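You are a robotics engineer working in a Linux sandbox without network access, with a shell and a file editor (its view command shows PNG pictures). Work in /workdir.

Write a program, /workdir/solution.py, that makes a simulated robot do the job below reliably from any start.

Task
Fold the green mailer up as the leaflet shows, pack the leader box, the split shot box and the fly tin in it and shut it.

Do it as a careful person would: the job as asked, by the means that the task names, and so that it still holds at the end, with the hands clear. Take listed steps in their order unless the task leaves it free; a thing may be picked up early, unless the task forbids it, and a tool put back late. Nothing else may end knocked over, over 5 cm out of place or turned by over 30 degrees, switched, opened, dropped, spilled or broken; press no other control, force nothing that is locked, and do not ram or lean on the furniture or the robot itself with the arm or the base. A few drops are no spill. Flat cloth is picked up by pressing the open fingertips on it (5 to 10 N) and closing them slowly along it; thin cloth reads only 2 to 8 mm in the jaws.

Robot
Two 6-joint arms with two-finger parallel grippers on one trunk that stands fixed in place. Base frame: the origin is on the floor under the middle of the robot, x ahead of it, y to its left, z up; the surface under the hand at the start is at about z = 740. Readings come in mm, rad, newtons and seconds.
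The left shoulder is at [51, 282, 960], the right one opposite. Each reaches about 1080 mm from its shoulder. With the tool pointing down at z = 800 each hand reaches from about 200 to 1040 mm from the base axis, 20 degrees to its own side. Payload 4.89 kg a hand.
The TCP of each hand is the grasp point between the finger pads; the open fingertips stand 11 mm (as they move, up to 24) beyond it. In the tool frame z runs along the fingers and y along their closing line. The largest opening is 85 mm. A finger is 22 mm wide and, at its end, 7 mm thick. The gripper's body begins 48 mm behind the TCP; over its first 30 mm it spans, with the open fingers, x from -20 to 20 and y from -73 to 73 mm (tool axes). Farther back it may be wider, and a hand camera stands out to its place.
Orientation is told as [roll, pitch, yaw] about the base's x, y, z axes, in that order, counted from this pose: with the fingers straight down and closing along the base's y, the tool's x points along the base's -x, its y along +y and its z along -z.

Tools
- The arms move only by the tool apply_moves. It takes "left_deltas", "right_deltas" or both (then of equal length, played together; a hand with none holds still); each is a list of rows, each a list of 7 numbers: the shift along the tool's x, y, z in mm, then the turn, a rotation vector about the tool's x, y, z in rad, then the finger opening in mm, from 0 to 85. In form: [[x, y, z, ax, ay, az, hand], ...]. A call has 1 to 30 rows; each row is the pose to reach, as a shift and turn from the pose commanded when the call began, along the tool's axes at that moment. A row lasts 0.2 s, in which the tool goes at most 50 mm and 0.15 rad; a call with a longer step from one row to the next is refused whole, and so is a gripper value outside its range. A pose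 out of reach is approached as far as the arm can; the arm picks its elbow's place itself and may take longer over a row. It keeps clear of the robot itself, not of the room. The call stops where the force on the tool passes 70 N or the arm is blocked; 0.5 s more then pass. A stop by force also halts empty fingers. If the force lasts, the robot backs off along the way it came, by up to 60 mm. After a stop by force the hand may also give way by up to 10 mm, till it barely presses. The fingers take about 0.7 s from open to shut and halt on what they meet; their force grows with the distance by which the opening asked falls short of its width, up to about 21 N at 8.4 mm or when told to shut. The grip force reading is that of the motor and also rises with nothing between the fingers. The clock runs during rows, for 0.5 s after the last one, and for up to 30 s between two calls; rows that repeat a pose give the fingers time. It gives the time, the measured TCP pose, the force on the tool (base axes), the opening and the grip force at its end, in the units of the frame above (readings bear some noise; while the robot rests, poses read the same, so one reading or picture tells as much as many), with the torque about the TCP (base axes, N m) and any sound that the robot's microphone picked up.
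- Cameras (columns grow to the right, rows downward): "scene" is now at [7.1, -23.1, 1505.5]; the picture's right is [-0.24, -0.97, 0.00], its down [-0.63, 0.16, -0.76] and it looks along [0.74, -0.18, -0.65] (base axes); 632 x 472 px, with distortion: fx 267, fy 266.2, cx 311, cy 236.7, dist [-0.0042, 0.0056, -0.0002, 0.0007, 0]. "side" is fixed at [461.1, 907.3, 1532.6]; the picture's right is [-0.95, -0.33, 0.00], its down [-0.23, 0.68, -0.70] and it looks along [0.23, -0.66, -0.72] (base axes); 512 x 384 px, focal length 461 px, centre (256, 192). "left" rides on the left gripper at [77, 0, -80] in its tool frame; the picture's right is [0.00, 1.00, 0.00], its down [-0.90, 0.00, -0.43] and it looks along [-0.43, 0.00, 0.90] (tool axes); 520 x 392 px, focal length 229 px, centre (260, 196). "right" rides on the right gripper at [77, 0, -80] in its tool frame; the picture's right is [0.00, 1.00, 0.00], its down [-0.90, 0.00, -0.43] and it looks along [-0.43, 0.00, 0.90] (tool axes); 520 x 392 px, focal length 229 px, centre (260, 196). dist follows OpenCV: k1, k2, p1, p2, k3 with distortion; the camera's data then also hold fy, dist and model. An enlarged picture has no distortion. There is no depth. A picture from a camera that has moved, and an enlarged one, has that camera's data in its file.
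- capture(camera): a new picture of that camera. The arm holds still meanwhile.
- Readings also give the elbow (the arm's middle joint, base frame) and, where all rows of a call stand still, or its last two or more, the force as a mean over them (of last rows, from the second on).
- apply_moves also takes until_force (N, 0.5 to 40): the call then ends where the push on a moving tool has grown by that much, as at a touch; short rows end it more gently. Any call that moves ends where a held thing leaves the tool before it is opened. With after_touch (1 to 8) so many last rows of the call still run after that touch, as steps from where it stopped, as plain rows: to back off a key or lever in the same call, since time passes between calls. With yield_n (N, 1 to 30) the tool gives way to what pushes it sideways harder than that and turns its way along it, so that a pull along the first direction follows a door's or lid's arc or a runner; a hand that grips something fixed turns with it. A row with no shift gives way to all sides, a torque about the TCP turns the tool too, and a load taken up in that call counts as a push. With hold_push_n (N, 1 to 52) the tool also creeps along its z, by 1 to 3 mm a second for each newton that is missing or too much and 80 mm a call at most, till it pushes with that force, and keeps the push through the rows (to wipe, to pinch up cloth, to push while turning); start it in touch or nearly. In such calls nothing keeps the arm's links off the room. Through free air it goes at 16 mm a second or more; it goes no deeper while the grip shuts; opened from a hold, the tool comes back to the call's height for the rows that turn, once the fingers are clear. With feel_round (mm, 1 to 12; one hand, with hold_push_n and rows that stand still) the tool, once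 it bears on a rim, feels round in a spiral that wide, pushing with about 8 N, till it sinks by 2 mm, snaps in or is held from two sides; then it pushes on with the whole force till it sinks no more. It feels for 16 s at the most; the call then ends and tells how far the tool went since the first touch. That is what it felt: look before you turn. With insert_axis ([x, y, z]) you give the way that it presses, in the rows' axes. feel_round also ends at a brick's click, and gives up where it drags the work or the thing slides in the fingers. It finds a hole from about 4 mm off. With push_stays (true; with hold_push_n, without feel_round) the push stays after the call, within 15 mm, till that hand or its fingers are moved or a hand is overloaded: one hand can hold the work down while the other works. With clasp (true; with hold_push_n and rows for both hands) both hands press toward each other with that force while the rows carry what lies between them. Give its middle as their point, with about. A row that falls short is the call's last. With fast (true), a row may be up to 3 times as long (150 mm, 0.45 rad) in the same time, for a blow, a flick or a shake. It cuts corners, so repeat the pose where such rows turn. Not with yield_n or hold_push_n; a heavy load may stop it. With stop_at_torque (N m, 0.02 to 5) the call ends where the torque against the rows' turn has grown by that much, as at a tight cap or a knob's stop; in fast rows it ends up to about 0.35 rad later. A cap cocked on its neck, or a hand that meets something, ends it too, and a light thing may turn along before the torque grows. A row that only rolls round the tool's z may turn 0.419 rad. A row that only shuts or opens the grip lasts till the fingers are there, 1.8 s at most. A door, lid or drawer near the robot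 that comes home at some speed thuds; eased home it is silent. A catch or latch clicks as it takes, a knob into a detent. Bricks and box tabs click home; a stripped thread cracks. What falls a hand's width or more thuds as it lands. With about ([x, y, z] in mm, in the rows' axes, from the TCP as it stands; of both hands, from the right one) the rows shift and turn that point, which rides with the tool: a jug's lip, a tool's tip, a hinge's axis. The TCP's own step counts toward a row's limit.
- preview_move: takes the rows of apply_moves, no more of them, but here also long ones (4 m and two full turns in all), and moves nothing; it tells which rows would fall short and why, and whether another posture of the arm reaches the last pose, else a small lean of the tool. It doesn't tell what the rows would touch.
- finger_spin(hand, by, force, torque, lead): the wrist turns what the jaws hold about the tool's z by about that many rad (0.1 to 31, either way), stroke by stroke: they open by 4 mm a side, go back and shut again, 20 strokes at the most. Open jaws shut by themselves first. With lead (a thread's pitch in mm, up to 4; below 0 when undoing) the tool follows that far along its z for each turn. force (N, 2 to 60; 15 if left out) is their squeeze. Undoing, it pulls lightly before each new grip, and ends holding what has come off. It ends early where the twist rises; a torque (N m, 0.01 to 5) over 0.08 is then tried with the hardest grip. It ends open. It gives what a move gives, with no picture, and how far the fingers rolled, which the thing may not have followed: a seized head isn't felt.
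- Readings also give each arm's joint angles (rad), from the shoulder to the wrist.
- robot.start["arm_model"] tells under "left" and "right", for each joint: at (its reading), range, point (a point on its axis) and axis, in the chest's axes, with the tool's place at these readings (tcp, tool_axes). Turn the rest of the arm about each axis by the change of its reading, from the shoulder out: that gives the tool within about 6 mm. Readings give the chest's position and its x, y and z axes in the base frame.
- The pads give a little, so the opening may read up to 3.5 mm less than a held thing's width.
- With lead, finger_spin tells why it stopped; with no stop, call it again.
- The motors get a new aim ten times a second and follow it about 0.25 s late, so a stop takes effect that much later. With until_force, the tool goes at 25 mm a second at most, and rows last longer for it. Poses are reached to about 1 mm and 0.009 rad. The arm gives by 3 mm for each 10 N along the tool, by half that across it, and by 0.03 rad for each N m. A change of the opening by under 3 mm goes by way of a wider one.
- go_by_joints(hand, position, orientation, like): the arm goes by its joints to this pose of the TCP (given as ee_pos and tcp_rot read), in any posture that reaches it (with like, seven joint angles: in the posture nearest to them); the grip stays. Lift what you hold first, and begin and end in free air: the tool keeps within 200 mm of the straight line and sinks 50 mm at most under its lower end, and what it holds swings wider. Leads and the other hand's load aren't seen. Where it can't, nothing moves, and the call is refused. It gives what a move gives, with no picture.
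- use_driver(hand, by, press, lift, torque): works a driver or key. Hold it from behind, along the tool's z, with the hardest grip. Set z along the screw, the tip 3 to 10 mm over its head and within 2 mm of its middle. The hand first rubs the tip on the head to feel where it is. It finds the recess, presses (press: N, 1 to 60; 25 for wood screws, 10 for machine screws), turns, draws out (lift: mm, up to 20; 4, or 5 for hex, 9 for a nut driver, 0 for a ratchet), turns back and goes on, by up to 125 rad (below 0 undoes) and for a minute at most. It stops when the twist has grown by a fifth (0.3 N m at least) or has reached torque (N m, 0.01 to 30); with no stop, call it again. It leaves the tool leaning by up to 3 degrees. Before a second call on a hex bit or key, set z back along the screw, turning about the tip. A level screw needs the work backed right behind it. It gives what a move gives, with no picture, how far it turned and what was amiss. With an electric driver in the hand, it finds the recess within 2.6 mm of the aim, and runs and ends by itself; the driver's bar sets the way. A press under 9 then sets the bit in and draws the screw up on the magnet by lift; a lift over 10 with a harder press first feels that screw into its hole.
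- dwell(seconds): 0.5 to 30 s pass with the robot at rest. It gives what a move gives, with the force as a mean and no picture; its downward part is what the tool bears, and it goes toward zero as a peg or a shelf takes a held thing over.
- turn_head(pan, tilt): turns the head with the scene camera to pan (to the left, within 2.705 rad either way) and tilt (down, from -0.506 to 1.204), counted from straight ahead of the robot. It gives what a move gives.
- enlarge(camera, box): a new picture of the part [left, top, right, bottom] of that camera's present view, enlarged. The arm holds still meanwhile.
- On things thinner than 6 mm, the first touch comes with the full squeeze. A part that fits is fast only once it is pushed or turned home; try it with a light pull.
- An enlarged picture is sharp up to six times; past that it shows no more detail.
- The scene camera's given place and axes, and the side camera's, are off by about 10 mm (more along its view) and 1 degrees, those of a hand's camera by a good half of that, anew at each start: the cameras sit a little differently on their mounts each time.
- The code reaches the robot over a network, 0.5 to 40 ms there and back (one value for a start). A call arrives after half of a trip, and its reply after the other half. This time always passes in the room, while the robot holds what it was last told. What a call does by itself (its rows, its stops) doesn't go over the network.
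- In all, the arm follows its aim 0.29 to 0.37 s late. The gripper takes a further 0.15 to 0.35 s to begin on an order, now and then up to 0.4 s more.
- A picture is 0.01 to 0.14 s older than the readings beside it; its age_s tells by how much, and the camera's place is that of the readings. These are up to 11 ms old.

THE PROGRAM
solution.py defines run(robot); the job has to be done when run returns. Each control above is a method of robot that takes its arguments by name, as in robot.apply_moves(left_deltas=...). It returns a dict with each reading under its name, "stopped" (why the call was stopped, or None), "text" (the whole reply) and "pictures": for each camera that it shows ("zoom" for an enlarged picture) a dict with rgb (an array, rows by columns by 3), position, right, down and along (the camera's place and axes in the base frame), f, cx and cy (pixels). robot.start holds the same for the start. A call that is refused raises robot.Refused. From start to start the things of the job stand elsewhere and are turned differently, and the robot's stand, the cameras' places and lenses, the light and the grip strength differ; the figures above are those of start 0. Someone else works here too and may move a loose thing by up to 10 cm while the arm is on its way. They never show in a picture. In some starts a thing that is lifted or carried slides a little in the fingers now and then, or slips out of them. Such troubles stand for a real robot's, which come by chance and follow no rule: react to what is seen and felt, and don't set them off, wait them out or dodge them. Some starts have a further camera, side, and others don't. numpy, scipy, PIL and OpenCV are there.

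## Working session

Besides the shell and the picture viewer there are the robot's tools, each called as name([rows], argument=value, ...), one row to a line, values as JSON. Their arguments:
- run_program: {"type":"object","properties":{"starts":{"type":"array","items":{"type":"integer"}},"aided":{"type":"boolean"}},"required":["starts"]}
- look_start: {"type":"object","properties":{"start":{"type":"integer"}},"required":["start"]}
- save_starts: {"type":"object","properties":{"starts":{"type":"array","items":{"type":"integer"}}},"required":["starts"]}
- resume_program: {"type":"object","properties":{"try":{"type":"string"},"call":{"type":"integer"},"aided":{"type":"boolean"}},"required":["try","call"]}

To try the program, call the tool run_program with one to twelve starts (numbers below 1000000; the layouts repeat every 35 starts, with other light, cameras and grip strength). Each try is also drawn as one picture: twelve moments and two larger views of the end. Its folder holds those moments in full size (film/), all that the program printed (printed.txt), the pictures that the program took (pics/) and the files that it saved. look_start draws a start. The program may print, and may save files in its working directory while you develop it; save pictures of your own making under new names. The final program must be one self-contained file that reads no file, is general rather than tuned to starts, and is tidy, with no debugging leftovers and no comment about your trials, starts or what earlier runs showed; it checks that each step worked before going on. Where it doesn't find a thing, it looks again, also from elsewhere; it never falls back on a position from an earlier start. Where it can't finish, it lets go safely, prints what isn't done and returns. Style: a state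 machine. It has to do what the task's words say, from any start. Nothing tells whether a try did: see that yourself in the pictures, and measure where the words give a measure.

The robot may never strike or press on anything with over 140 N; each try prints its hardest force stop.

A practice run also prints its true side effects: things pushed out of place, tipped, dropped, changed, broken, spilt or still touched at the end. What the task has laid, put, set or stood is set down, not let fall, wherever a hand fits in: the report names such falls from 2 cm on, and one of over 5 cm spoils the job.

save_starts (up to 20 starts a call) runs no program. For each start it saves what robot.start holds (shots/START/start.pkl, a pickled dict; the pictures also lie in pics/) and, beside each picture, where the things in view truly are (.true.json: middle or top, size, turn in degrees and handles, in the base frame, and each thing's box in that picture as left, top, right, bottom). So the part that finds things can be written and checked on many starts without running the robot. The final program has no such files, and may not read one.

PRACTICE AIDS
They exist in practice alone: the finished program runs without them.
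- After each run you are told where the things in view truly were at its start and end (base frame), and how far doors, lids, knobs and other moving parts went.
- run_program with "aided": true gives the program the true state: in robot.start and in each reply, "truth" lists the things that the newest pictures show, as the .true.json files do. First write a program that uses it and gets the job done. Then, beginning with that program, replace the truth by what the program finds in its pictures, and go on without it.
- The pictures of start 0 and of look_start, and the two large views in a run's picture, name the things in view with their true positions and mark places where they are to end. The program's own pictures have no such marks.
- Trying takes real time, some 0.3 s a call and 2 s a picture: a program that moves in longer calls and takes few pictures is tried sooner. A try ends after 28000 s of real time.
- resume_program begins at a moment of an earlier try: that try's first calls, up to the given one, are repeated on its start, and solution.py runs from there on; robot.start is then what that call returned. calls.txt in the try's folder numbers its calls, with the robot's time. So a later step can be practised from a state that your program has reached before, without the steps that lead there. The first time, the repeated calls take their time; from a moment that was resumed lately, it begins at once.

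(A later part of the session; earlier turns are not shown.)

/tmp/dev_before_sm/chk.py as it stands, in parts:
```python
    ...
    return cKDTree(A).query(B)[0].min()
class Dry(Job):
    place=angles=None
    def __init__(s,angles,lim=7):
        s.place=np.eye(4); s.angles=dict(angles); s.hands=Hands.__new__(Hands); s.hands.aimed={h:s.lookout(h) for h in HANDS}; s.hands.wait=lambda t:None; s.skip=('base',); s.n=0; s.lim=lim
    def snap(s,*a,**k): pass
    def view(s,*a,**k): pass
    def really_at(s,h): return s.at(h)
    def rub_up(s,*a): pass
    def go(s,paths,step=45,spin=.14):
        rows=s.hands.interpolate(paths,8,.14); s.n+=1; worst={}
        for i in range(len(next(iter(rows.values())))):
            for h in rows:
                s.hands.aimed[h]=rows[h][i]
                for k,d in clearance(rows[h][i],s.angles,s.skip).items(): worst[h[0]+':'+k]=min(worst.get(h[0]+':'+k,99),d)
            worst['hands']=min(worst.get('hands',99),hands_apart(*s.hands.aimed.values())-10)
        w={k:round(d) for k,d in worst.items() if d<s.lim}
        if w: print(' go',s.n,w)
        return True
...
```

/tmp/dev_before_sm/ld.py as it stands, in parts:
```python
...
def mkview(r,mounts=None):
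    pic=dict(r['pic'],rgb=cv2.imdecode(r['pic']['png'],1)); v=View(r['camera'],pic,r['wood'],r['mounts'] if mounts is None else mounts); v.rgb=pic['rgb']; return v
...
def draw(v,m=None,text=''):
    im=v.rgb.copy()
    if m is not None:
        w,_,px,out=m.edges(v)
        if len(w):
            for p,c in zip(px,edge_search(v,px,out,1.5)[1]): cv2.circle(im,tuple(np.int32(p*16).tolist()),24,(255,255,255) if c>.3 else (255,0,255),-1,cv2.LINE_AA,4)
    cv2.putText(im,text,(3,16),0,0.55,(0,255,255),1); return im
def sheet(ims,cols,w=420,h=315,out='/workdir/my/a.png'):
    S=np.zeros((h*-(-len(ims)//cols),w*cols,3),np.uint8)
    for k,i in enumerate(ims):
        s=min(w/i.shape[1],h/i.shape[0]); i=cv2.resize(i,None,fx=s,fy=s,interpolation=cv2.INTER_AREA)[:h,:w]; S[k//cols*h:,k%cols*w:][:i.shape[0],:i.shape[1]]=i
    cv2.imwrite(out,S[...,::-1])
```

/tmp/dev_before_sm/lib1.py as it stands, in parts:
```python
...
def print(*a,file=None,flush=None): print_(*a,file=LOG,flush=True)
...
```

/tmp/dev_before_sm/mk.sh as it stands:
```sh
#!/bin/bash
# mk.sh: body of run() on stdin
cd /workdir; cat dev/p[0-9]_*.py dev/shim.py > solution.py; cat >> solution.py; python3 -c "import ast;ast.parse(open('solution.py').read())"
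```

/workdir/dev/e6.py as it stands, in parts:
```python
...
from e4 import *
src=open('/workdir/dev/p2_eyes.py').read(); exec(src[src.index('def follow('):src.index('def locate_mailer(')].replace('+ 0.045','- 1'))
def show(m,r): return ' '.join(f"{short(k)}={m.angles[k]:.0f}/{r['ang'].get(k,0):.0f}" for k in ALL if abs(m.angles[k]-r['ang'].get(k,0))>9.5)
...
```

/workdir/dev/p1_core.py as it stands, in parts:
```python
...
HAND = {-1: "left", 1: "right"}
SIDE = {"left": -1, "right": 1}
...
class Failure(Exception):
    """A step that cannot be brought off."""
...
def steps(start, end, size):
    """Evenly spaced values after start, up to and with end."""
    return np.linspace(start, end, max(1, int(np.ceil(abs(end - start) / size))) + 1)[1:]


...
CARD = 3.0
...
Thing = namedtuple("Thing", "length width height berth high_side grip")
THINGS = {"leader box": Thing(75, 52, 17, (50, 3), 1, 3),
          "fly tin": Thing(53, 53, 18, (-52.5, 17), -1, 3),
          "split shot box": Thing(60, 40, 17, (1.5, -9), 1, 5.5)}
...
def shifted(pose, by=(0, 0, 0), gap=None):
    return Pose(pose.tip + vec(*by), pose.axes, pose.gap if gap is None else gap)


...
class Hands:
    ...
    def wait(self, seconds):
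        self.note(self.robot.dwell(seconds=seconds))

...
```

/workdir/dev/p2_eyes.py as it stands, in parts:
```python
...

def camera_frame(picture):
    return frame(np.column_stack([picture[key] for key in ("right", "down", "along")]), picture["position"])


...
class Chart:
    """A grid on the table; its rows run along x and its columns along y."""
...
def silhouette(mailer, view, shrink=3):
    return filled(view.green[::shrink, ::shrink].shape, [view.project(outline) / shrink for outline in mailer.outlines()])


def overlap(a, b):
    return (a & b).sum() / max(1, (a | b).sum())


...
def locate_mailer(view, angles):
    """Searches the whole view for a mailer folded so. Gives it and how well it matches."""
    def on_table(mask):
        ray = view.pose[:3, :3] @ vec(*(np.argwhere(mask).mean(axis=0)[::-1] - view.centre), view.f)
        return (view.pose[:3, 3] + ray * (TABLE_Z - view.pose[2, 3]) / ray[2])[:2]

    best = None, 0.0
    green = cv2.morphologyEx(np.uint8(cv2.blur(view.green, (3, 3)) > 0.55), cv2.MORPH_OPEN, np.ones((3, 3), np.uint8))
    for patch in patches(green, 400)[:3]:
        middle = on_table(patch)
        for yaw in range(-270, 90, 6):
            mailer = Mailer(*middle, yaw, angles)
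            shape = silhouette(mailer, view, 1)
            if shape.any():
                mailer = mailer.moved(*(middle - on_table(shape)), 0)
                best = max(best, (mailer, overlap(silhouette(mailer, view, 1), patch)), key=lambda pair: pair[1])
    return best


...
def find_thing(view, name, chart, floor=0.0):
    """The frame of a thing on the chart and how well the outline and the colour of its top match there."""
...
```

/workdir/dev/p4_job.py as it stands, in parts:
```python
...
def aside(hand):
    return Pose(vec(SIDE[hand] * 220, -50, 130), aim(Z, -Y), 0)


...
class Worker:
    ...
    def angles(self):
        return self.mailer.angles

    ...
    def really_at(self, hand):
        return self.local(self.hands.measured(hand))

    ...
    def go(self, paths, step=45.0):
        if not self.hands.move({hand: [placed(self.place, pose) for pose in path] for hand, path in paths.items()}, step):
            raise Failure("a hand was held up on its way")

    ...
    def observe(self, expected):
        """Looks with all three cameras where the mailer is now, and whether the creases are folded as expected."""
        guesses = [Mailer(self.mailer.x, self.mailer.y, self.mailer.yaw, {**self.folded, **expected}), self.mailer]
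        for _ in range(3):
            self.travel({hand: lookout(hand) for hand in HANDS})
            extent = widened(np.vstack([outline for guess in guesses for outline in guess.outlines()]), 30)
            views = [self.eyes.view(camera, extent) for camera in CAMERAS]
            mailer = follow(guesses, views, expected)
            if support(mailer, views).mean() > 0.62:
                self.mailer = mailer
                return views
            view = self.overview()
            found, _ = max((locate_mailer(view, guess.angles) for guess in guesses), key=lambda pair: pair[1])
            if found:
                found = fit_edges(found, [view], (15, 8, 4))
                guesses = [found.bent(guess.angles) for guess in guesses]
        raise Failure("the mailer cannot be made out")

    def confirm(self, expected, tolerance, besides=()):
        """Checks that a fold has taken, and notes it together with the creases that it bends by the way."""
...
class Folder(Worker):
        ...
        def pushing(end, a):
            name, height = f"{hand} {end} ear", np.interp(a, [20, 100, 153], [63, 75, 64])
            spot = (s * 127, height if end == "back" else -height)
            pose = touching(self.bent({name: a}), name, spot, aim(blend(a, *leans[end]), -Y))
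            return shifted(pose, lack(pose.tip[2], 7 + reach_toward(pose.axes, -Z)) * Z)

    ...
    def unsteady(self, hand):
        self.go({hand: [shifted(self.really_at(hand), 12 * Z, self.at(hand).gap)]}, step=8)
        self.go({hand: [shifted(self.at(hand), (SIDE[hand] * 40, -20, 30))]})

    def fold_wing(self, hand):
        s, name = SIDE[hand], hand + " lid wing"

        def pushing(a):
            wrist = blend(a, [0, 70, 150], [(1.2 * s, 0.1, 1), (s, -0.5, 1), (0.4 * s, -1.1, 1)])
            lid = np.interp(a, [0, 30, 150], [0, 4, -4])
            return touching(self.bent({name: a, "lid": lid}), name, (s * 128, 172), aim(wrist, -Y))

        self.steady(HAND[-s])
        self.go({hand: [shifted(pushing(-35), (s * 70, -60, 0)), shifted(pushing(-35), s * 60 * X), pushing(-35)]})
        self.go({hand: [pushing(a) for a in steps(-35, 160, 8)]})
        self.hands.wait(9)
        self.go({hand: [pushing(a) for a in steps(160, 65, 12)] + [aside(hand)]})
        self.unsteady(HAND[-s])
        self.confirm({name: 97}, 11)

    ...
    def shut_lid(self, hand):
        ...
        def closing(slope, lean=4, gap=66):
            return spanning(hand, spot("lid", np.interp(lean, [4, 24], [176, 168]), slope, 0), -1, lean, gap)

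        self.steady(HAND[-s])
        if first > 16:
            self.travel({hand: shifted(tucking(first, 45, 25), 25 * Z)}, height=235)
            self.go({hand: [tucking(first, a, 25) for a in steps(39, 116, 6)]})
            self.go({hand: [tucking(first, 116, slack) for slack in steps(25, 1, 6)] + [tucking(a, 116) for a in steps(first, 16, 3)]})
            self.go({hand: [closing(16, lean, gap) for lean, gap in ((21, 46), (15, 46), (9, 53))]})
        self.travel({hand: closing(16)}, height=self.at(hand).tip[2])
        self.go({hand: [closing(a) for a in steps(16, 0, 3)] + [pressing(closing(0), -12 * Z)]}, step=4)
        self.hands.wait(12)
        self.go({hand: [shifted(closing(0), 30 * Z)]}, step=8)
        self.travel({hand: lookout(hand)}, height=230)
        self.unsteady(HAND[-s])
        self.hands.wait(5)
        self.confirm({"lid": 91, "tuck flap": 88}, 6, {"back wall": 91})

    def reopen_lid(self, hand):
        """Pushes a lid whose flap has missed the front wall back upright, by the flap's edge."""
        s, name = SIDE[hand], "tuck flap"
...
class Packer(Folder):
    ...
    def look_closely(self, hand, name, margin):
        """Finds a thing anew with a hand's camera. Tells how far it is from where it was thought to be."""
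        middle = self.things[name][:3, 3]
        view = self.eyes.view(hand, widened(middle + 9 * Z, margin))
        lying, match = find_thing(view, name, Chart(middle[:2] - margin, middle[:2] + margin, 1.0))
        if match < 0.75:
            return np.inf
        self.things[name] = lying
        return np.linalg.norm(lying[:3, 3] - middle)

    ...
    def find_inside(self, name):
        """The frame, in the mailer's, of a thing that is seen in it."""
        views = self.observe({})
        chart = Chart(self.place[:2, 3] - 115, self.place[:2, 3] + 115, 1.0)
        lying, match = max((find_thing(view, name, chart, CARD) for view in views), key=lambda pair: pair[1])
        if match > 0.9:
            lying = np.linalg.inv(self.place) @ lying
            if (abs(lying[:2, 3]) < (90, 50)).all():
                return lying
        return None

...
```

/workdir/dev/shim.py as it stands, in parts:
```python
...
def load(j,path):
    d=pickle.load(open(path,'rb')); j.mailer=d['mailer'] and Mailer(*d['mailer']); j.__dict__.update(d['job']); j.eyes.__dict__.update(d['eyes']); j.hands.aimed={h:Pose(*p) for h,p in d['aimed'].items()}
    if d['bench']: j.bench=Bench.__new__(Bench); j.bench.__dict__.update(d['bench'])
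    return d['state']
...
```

```bash
cd /workdir; for s in 65 48 53 70 81; do echo "#$s $(awk '/== fold the right lid/{p=1} /== fold the tuck/{p=0} p' runs/041_start$s/log.txt | grep -oE '(saw|[lr]lw=[-0-9/]+|B=[0-9/]+|lid=[-0-9/]+)' | tr '\n' ' ')"; grep -h "inside" runs/041_start$s/log.txt | tr '\n' ' '; echo; done
cat > /tmp/v2.py <<'EOF'
exec(open('/workdir/dev/ld.py').read())
ims=[]
for d,sl in (('041_start37',slice(0,4)),('041_start70',slice(1,None,2)),('041_start65',slice(1,None,2))):
    R=[pickle.load(open(f,'rb')) for f in sorted(glob.glob('/workdir/runs/'+d+'/v*.pkl'))]
    R=[r for r in R if r['tag'][:4] in('pack','move') and r['camera']!='scene' and r['hands'][r['camera']][0][2]<900][sl]
    for r in R:
        n=min(r['things'],key=lambda n:np.linalg.norm(r['things'][n][:3,3]-r['hands'][r['camera']][0])); mid=r['things'][n][:2,3]
        l,q=find_thing(mkview(r),n,Chart(mid-70,mid+70,1.0)); ims.append(draw(mkview(r),None,f'{d[-2:]} {q:.2f}'))
sheet(ims,4,300,225)
EOF
python3 /tmp/v2.py && echo ok
```

```text
#65 lid=-4 llw=-1 rlw=172 B=89 lid=-2 rlw=103 saw B=89 rlw=100 llw=161 llw=159 llw=95 saw llw=96 
>>  inside lea [50.   1.3 91.2] >>  inside fly [-51.7  17.8  89.1] >>  inside spl [ -1.1 -10.   89.1] 
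#48 lid=-3 llw=-1 rlw=169 rlw=100 lid=-1 saw lid=-2 rlw=100 lid=-4 llw=163 llw=161 B=88 lid=-2 llw=93 saw llw=94 
>>  inside lea [47.4  4.6 91.9] >>  inside fly [-52.   15.8  85.9] >>  inside spl [-1.6 -7.9 89.9] 
#53 lid=-4 llw=-2 rlw=170 B=87 lid=-2 rlw=101 saw rlw=99 llw=160 llw=96 saw llw=96 
>>  inside lea [47.1  3.1 90.9] >>  inside fly [-51.7  17.9  89. ] >>  inside spl [-0.2 -9.  88.9] 
#70 lid=-2 rlw=165 rlw=98 saw rlw=96 llw=162 B=86 llw=97 saw llw=96 
>>  inside lea [48.3  2.8 90.1] >>  inside fly [-50.9  18.4  86.2] >>  inside spl [-0.6 -9.  90.1] 
#81 lid=-3 llw=-1 rlw=169 rlw=167 rlw=100 saw rlw=98 llw=161 llw=95 lid=-1 saw llw=95 
>>  inside lea [48.1  2.1 89.8] >>  inside fly [-52.4  18.   87.9] >>  inside spl [  0.6 -10.   89.8] Traceback (most recent call last):
  File "/tmp/v2.py", line 1, in <module>
    exec(open('/workdir/dev/ld.py').read())
    ~~~~^^^^^^^^^^^^^^^^^^^^^^^^^^^^^^^^^^^
  File "<string>", line 2, in <module>
  File "<string>", line 32, in <module>
NameError: name 'Job' is not defined
```

View /workdir/my/a.png

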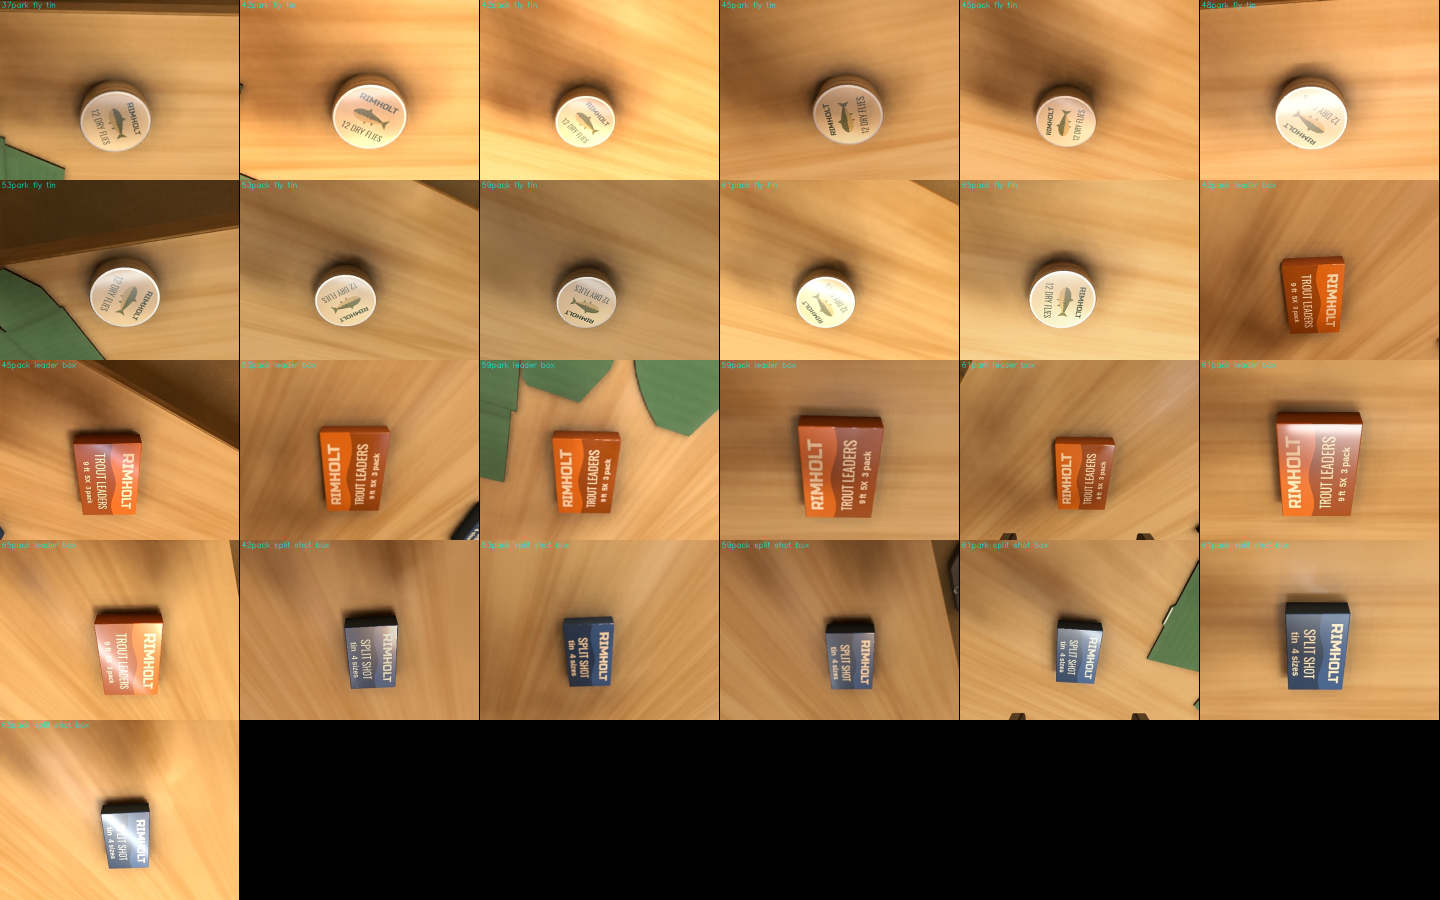

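```bash
cd /workdir; sed -i 's/class Dry(Job)/class Dry(Packer)/; s/s.lookout(h)/lookout(h)/' dev/chk.py; rm -f my/a.png; python3 /tmp/v2.py && echo ok
```

```text
ok
```

View /workdir/my/a.png

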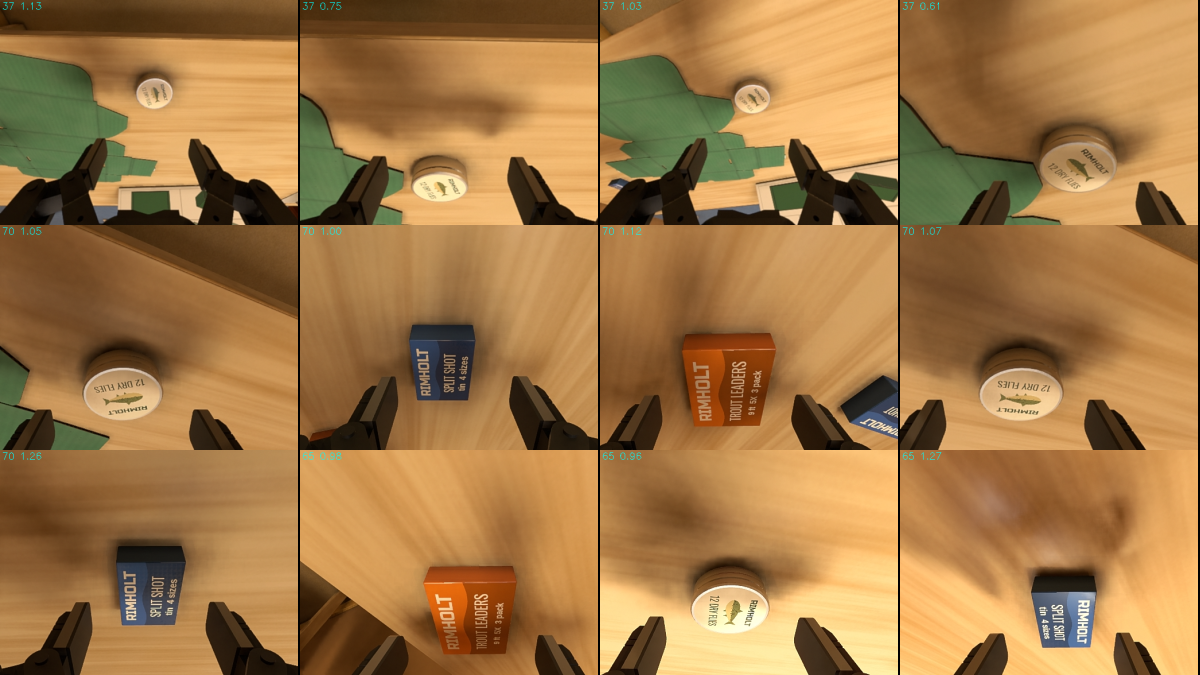

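```bash
cd /workdir; cat > /tmp/v4.py <<'EOF'
exec(open('/workdir/dev/ld.py').read())
for d in sorted(glob.glob('/workdir/runs/041_*')):
    R=[pickle.load(open(f,'rb')) for f in sorted(glob.glob(d+'/v*.pkl'))]
    R=[r for r in R if r['tag'][:4] in('pack','move') and r['camera']!='scene' and r['hands'][r['camera']][0][2]<900]
    if '37' in d: R=R[:6]
    for r in R:
        n=min(r['things'],key=lambda n:np.linalg.norm(r['things'][n][:3,3]-r['hands'][r['camera']][0])); mid=r['things'][n][:2,3]
        if n!='fly tin' : continue
        v=mkview(r); print(d[-2:],r['tag'][:4],int(r['hands'][r['camera']][0][2]-740),' '.join(f'{find_thing(v,n,Chart(mid-70,mid+70,1.0),f)[1]:.2f}' for f in (-10,-5,-2,0,2,5,10)),'|',' '.join(f'{find_thing(v,n,Chart(mid-70,mid+70,c))[1]:.2f}' for c in (1.5,2)))
EOF
python3 /tmp/v4.py
```

```text
37 move 100 1.39 1.33 1.22 1.13 1.03 0.93 0.93 | 1.18 1.20
37 move 34 0.64 0.72 0.71 0.75 0.79 0.84 0.72 | 0.76 0.76
37 move 99 1.28 1.20 1.11 1.03 0.95 0.89 0.93 | 1.09 1.09
37 move 34 0.99 0.84 0.68 0.61 0.63 0.66 0.66 | 0.64 0.64
37 move 101 1.29 1.24 1.16 1.09 1.00 0.96 0.97 | 1.14 1.12
37 move 37 0.94 0.77 0.60 0.60 0.60 0.61 0.61 | 0.64 0.62
48 move 100 1.36 1.36 1.30 1.23 1.15 1.01 0.92 | 1.27 1.24
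48 move 36 1.17 1.23 1.08 0.91 0.78 0.71 0.62 | 0.98 1.00
48 pack 101 1.34 1.42 1.40 1.37 1.33 1.21 0.99 | 1.36 1.36
48 pack 34 1.01 1.22 1.25 1.16 1.00 0.76 0.65 | 1.17 1.12
53 move 101 1.34 1.39 1.38 1.35 1.29 1.16 0.93 | 1.33 1.30
53 move 36 1.00 1.16 1.14 1.07 0.89 0.67 0.58 | 1.06 1.04
53 pack 102 1.36 1.41 1.40 1.37 1.30 1.19 1.01 | 1.37 1.34
53 pack 37 1.00 1.21 1.22 1.13 0.98 0.75 0.61 | 1.12 1.11
65 pack 98 1.28 1.35 1.33 1.28 1.22 1.06 0.91 | 1.28 1.25
65 pack 32 0.87 1.10 1.09 0.96 0.77 0.63 0.49 | 0.96 0.96
70 move 101 1.33 1.40 1.39 1.35 1.30 1.17 1.00 | 1.36 1.34
70 move 38 1.00 1.17 1.16 1.05 0.89 0.71 0.59 | 1.06 1.04
70 pack 97 1.34 1.42 1.40 1.38 1.31 1.19 1.02 | 1.36 1.34
70 pack 31 0.98 1.20 1.18 1.07 0.91 0.72 0.60 | 1.08 1.06
81 move 102 1.11 1.24 1.30 1.31 1.33 1.37 1.39 | 1.31 1.31
81 move 38 0.78 0.83 0.85 0.98 1.13 1.28 1.26 | 1.04 1.04
81 pack 101 1.31 1.38 1.37 1.33 1.27 1.13 1.00 | 1.34 1.32
81 pack 37 1.07 1.32 1.26 1.12 0.91 0.73 0.63 | 1.14 1.13
```

```bash
cd /workdir; python3 - <<'EOF'
s=open('dev/p4_job.py').read()
s=s.replace('''        lying, match = find_thing(view, name, Chart(middle[:2] - margin, middle[:2] + margin, 1.0))
        if match < 0.75:''','''        chart = Chart(middle[:2] - margin, middle[:2] + margin, 1.0)
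        lying, match = best_match(find_thing(view, name, chart, floor) for floor in (0, -7, 7))
        if match < 0.7:''')
s=s.replace("max((find_thing(view, name, chart, CARD) for view in views), key=lambda pair: pair[1])","best_match(find_thing(view, name, chart, CARD) for view in views)")
s=s.replace("max((locate_mailer(view, guess.angles) for guess in guesses), key=lambda pair: pair[1])","best_match(locate_mailer(view, guess.angles) for guess in guesses)")
s=s.replace('''            lid = np.interp(a, [0, 30, 150], [0, 4, -4])
''','''            lid = np.interp(a, [0, 30, 150], [0, 4, 84 - self.angles["back wall"]])
''')
s=s.replace('''        self.go({hand: [pushing(a) for a in steps(-35, 160, 8)]})
        self.hands.wait(9)
        self.go({hand: [pushing(a) for a in steps(160, 65, 12)] + [aside(hand)]})
        self.unsteady(HAND[-s])
        self.confirm({name: 97}, 11)''','''        self.go({hand: [pushing(a) for a in steps(-35, farthest, 8)]})
        self.hands.wait(9)
        self.go({hand: [pushing(a) for a in steps(farthest, 65, 12)] + [aside(hand)]})
        self.unsteady(HAND[-s])
        self.confirm({name: 95}, 4.5)''')
s=s.replace('''        s, name = SIDE[hand], hand + " lid wing"
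''','''        """A wing has to lean in a little, so that it goes down between the side wall and the things."""
        s, name = SIDE[hand], hand + " lid wing"
        farthest = 158 if self.angles[name] < 80 else 165
''')
s=s.replace('''        self.hands.wait(12)
        self.go({hand: [shifted(closing(0), 30 * Z)]}, step=8)''','''        self.hands.wait(12)
        down = self.really_at(hand).tip[2] < closing(0).tip[2]
        self.go({hand: [shifted(closing(0), 30 * Z)]}, step=8)''')
s=s.replace('''6, {"back wall": 91})
''','''6, {"back wall": 91})
        if not down:
            raise Failure("the lid does not go all the way down")
''')
open('dev/p4_job.py','w').write(s)
s=open('dev/p2_eyes.py').read()
s=s.replace('''def camera_frame(picture):''','''def best_match(candidates):
    return max(candidates, key=lambda candidate: candidate[1])


def camera_frame(picture):''')
s=s.replace("best = max(best, (mailer, overlap(silhouette(mailer, view, 1), patch)), key=lambda pair: pair[1])","best = best_match([best, (mailer, overlap(silhouette(mailer, view, 1), patch))])")
open('dev/p2_eyes.py','w').write(s)
s=open('dev/p1_core.py').read()
s=s.replace("Thing(53, 53, 18, (-52.5, 17)","Thing(52, 52, 18, (-52.5, 17)").replace("Thing(75, 52, 17, (50, 3)","Thing(75, 52, 17, (49.5, 3)")
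open('dev/p1_core.py','w').write(s)
EOF
echo | dev/mk.sh
```

```text
(no output)
```

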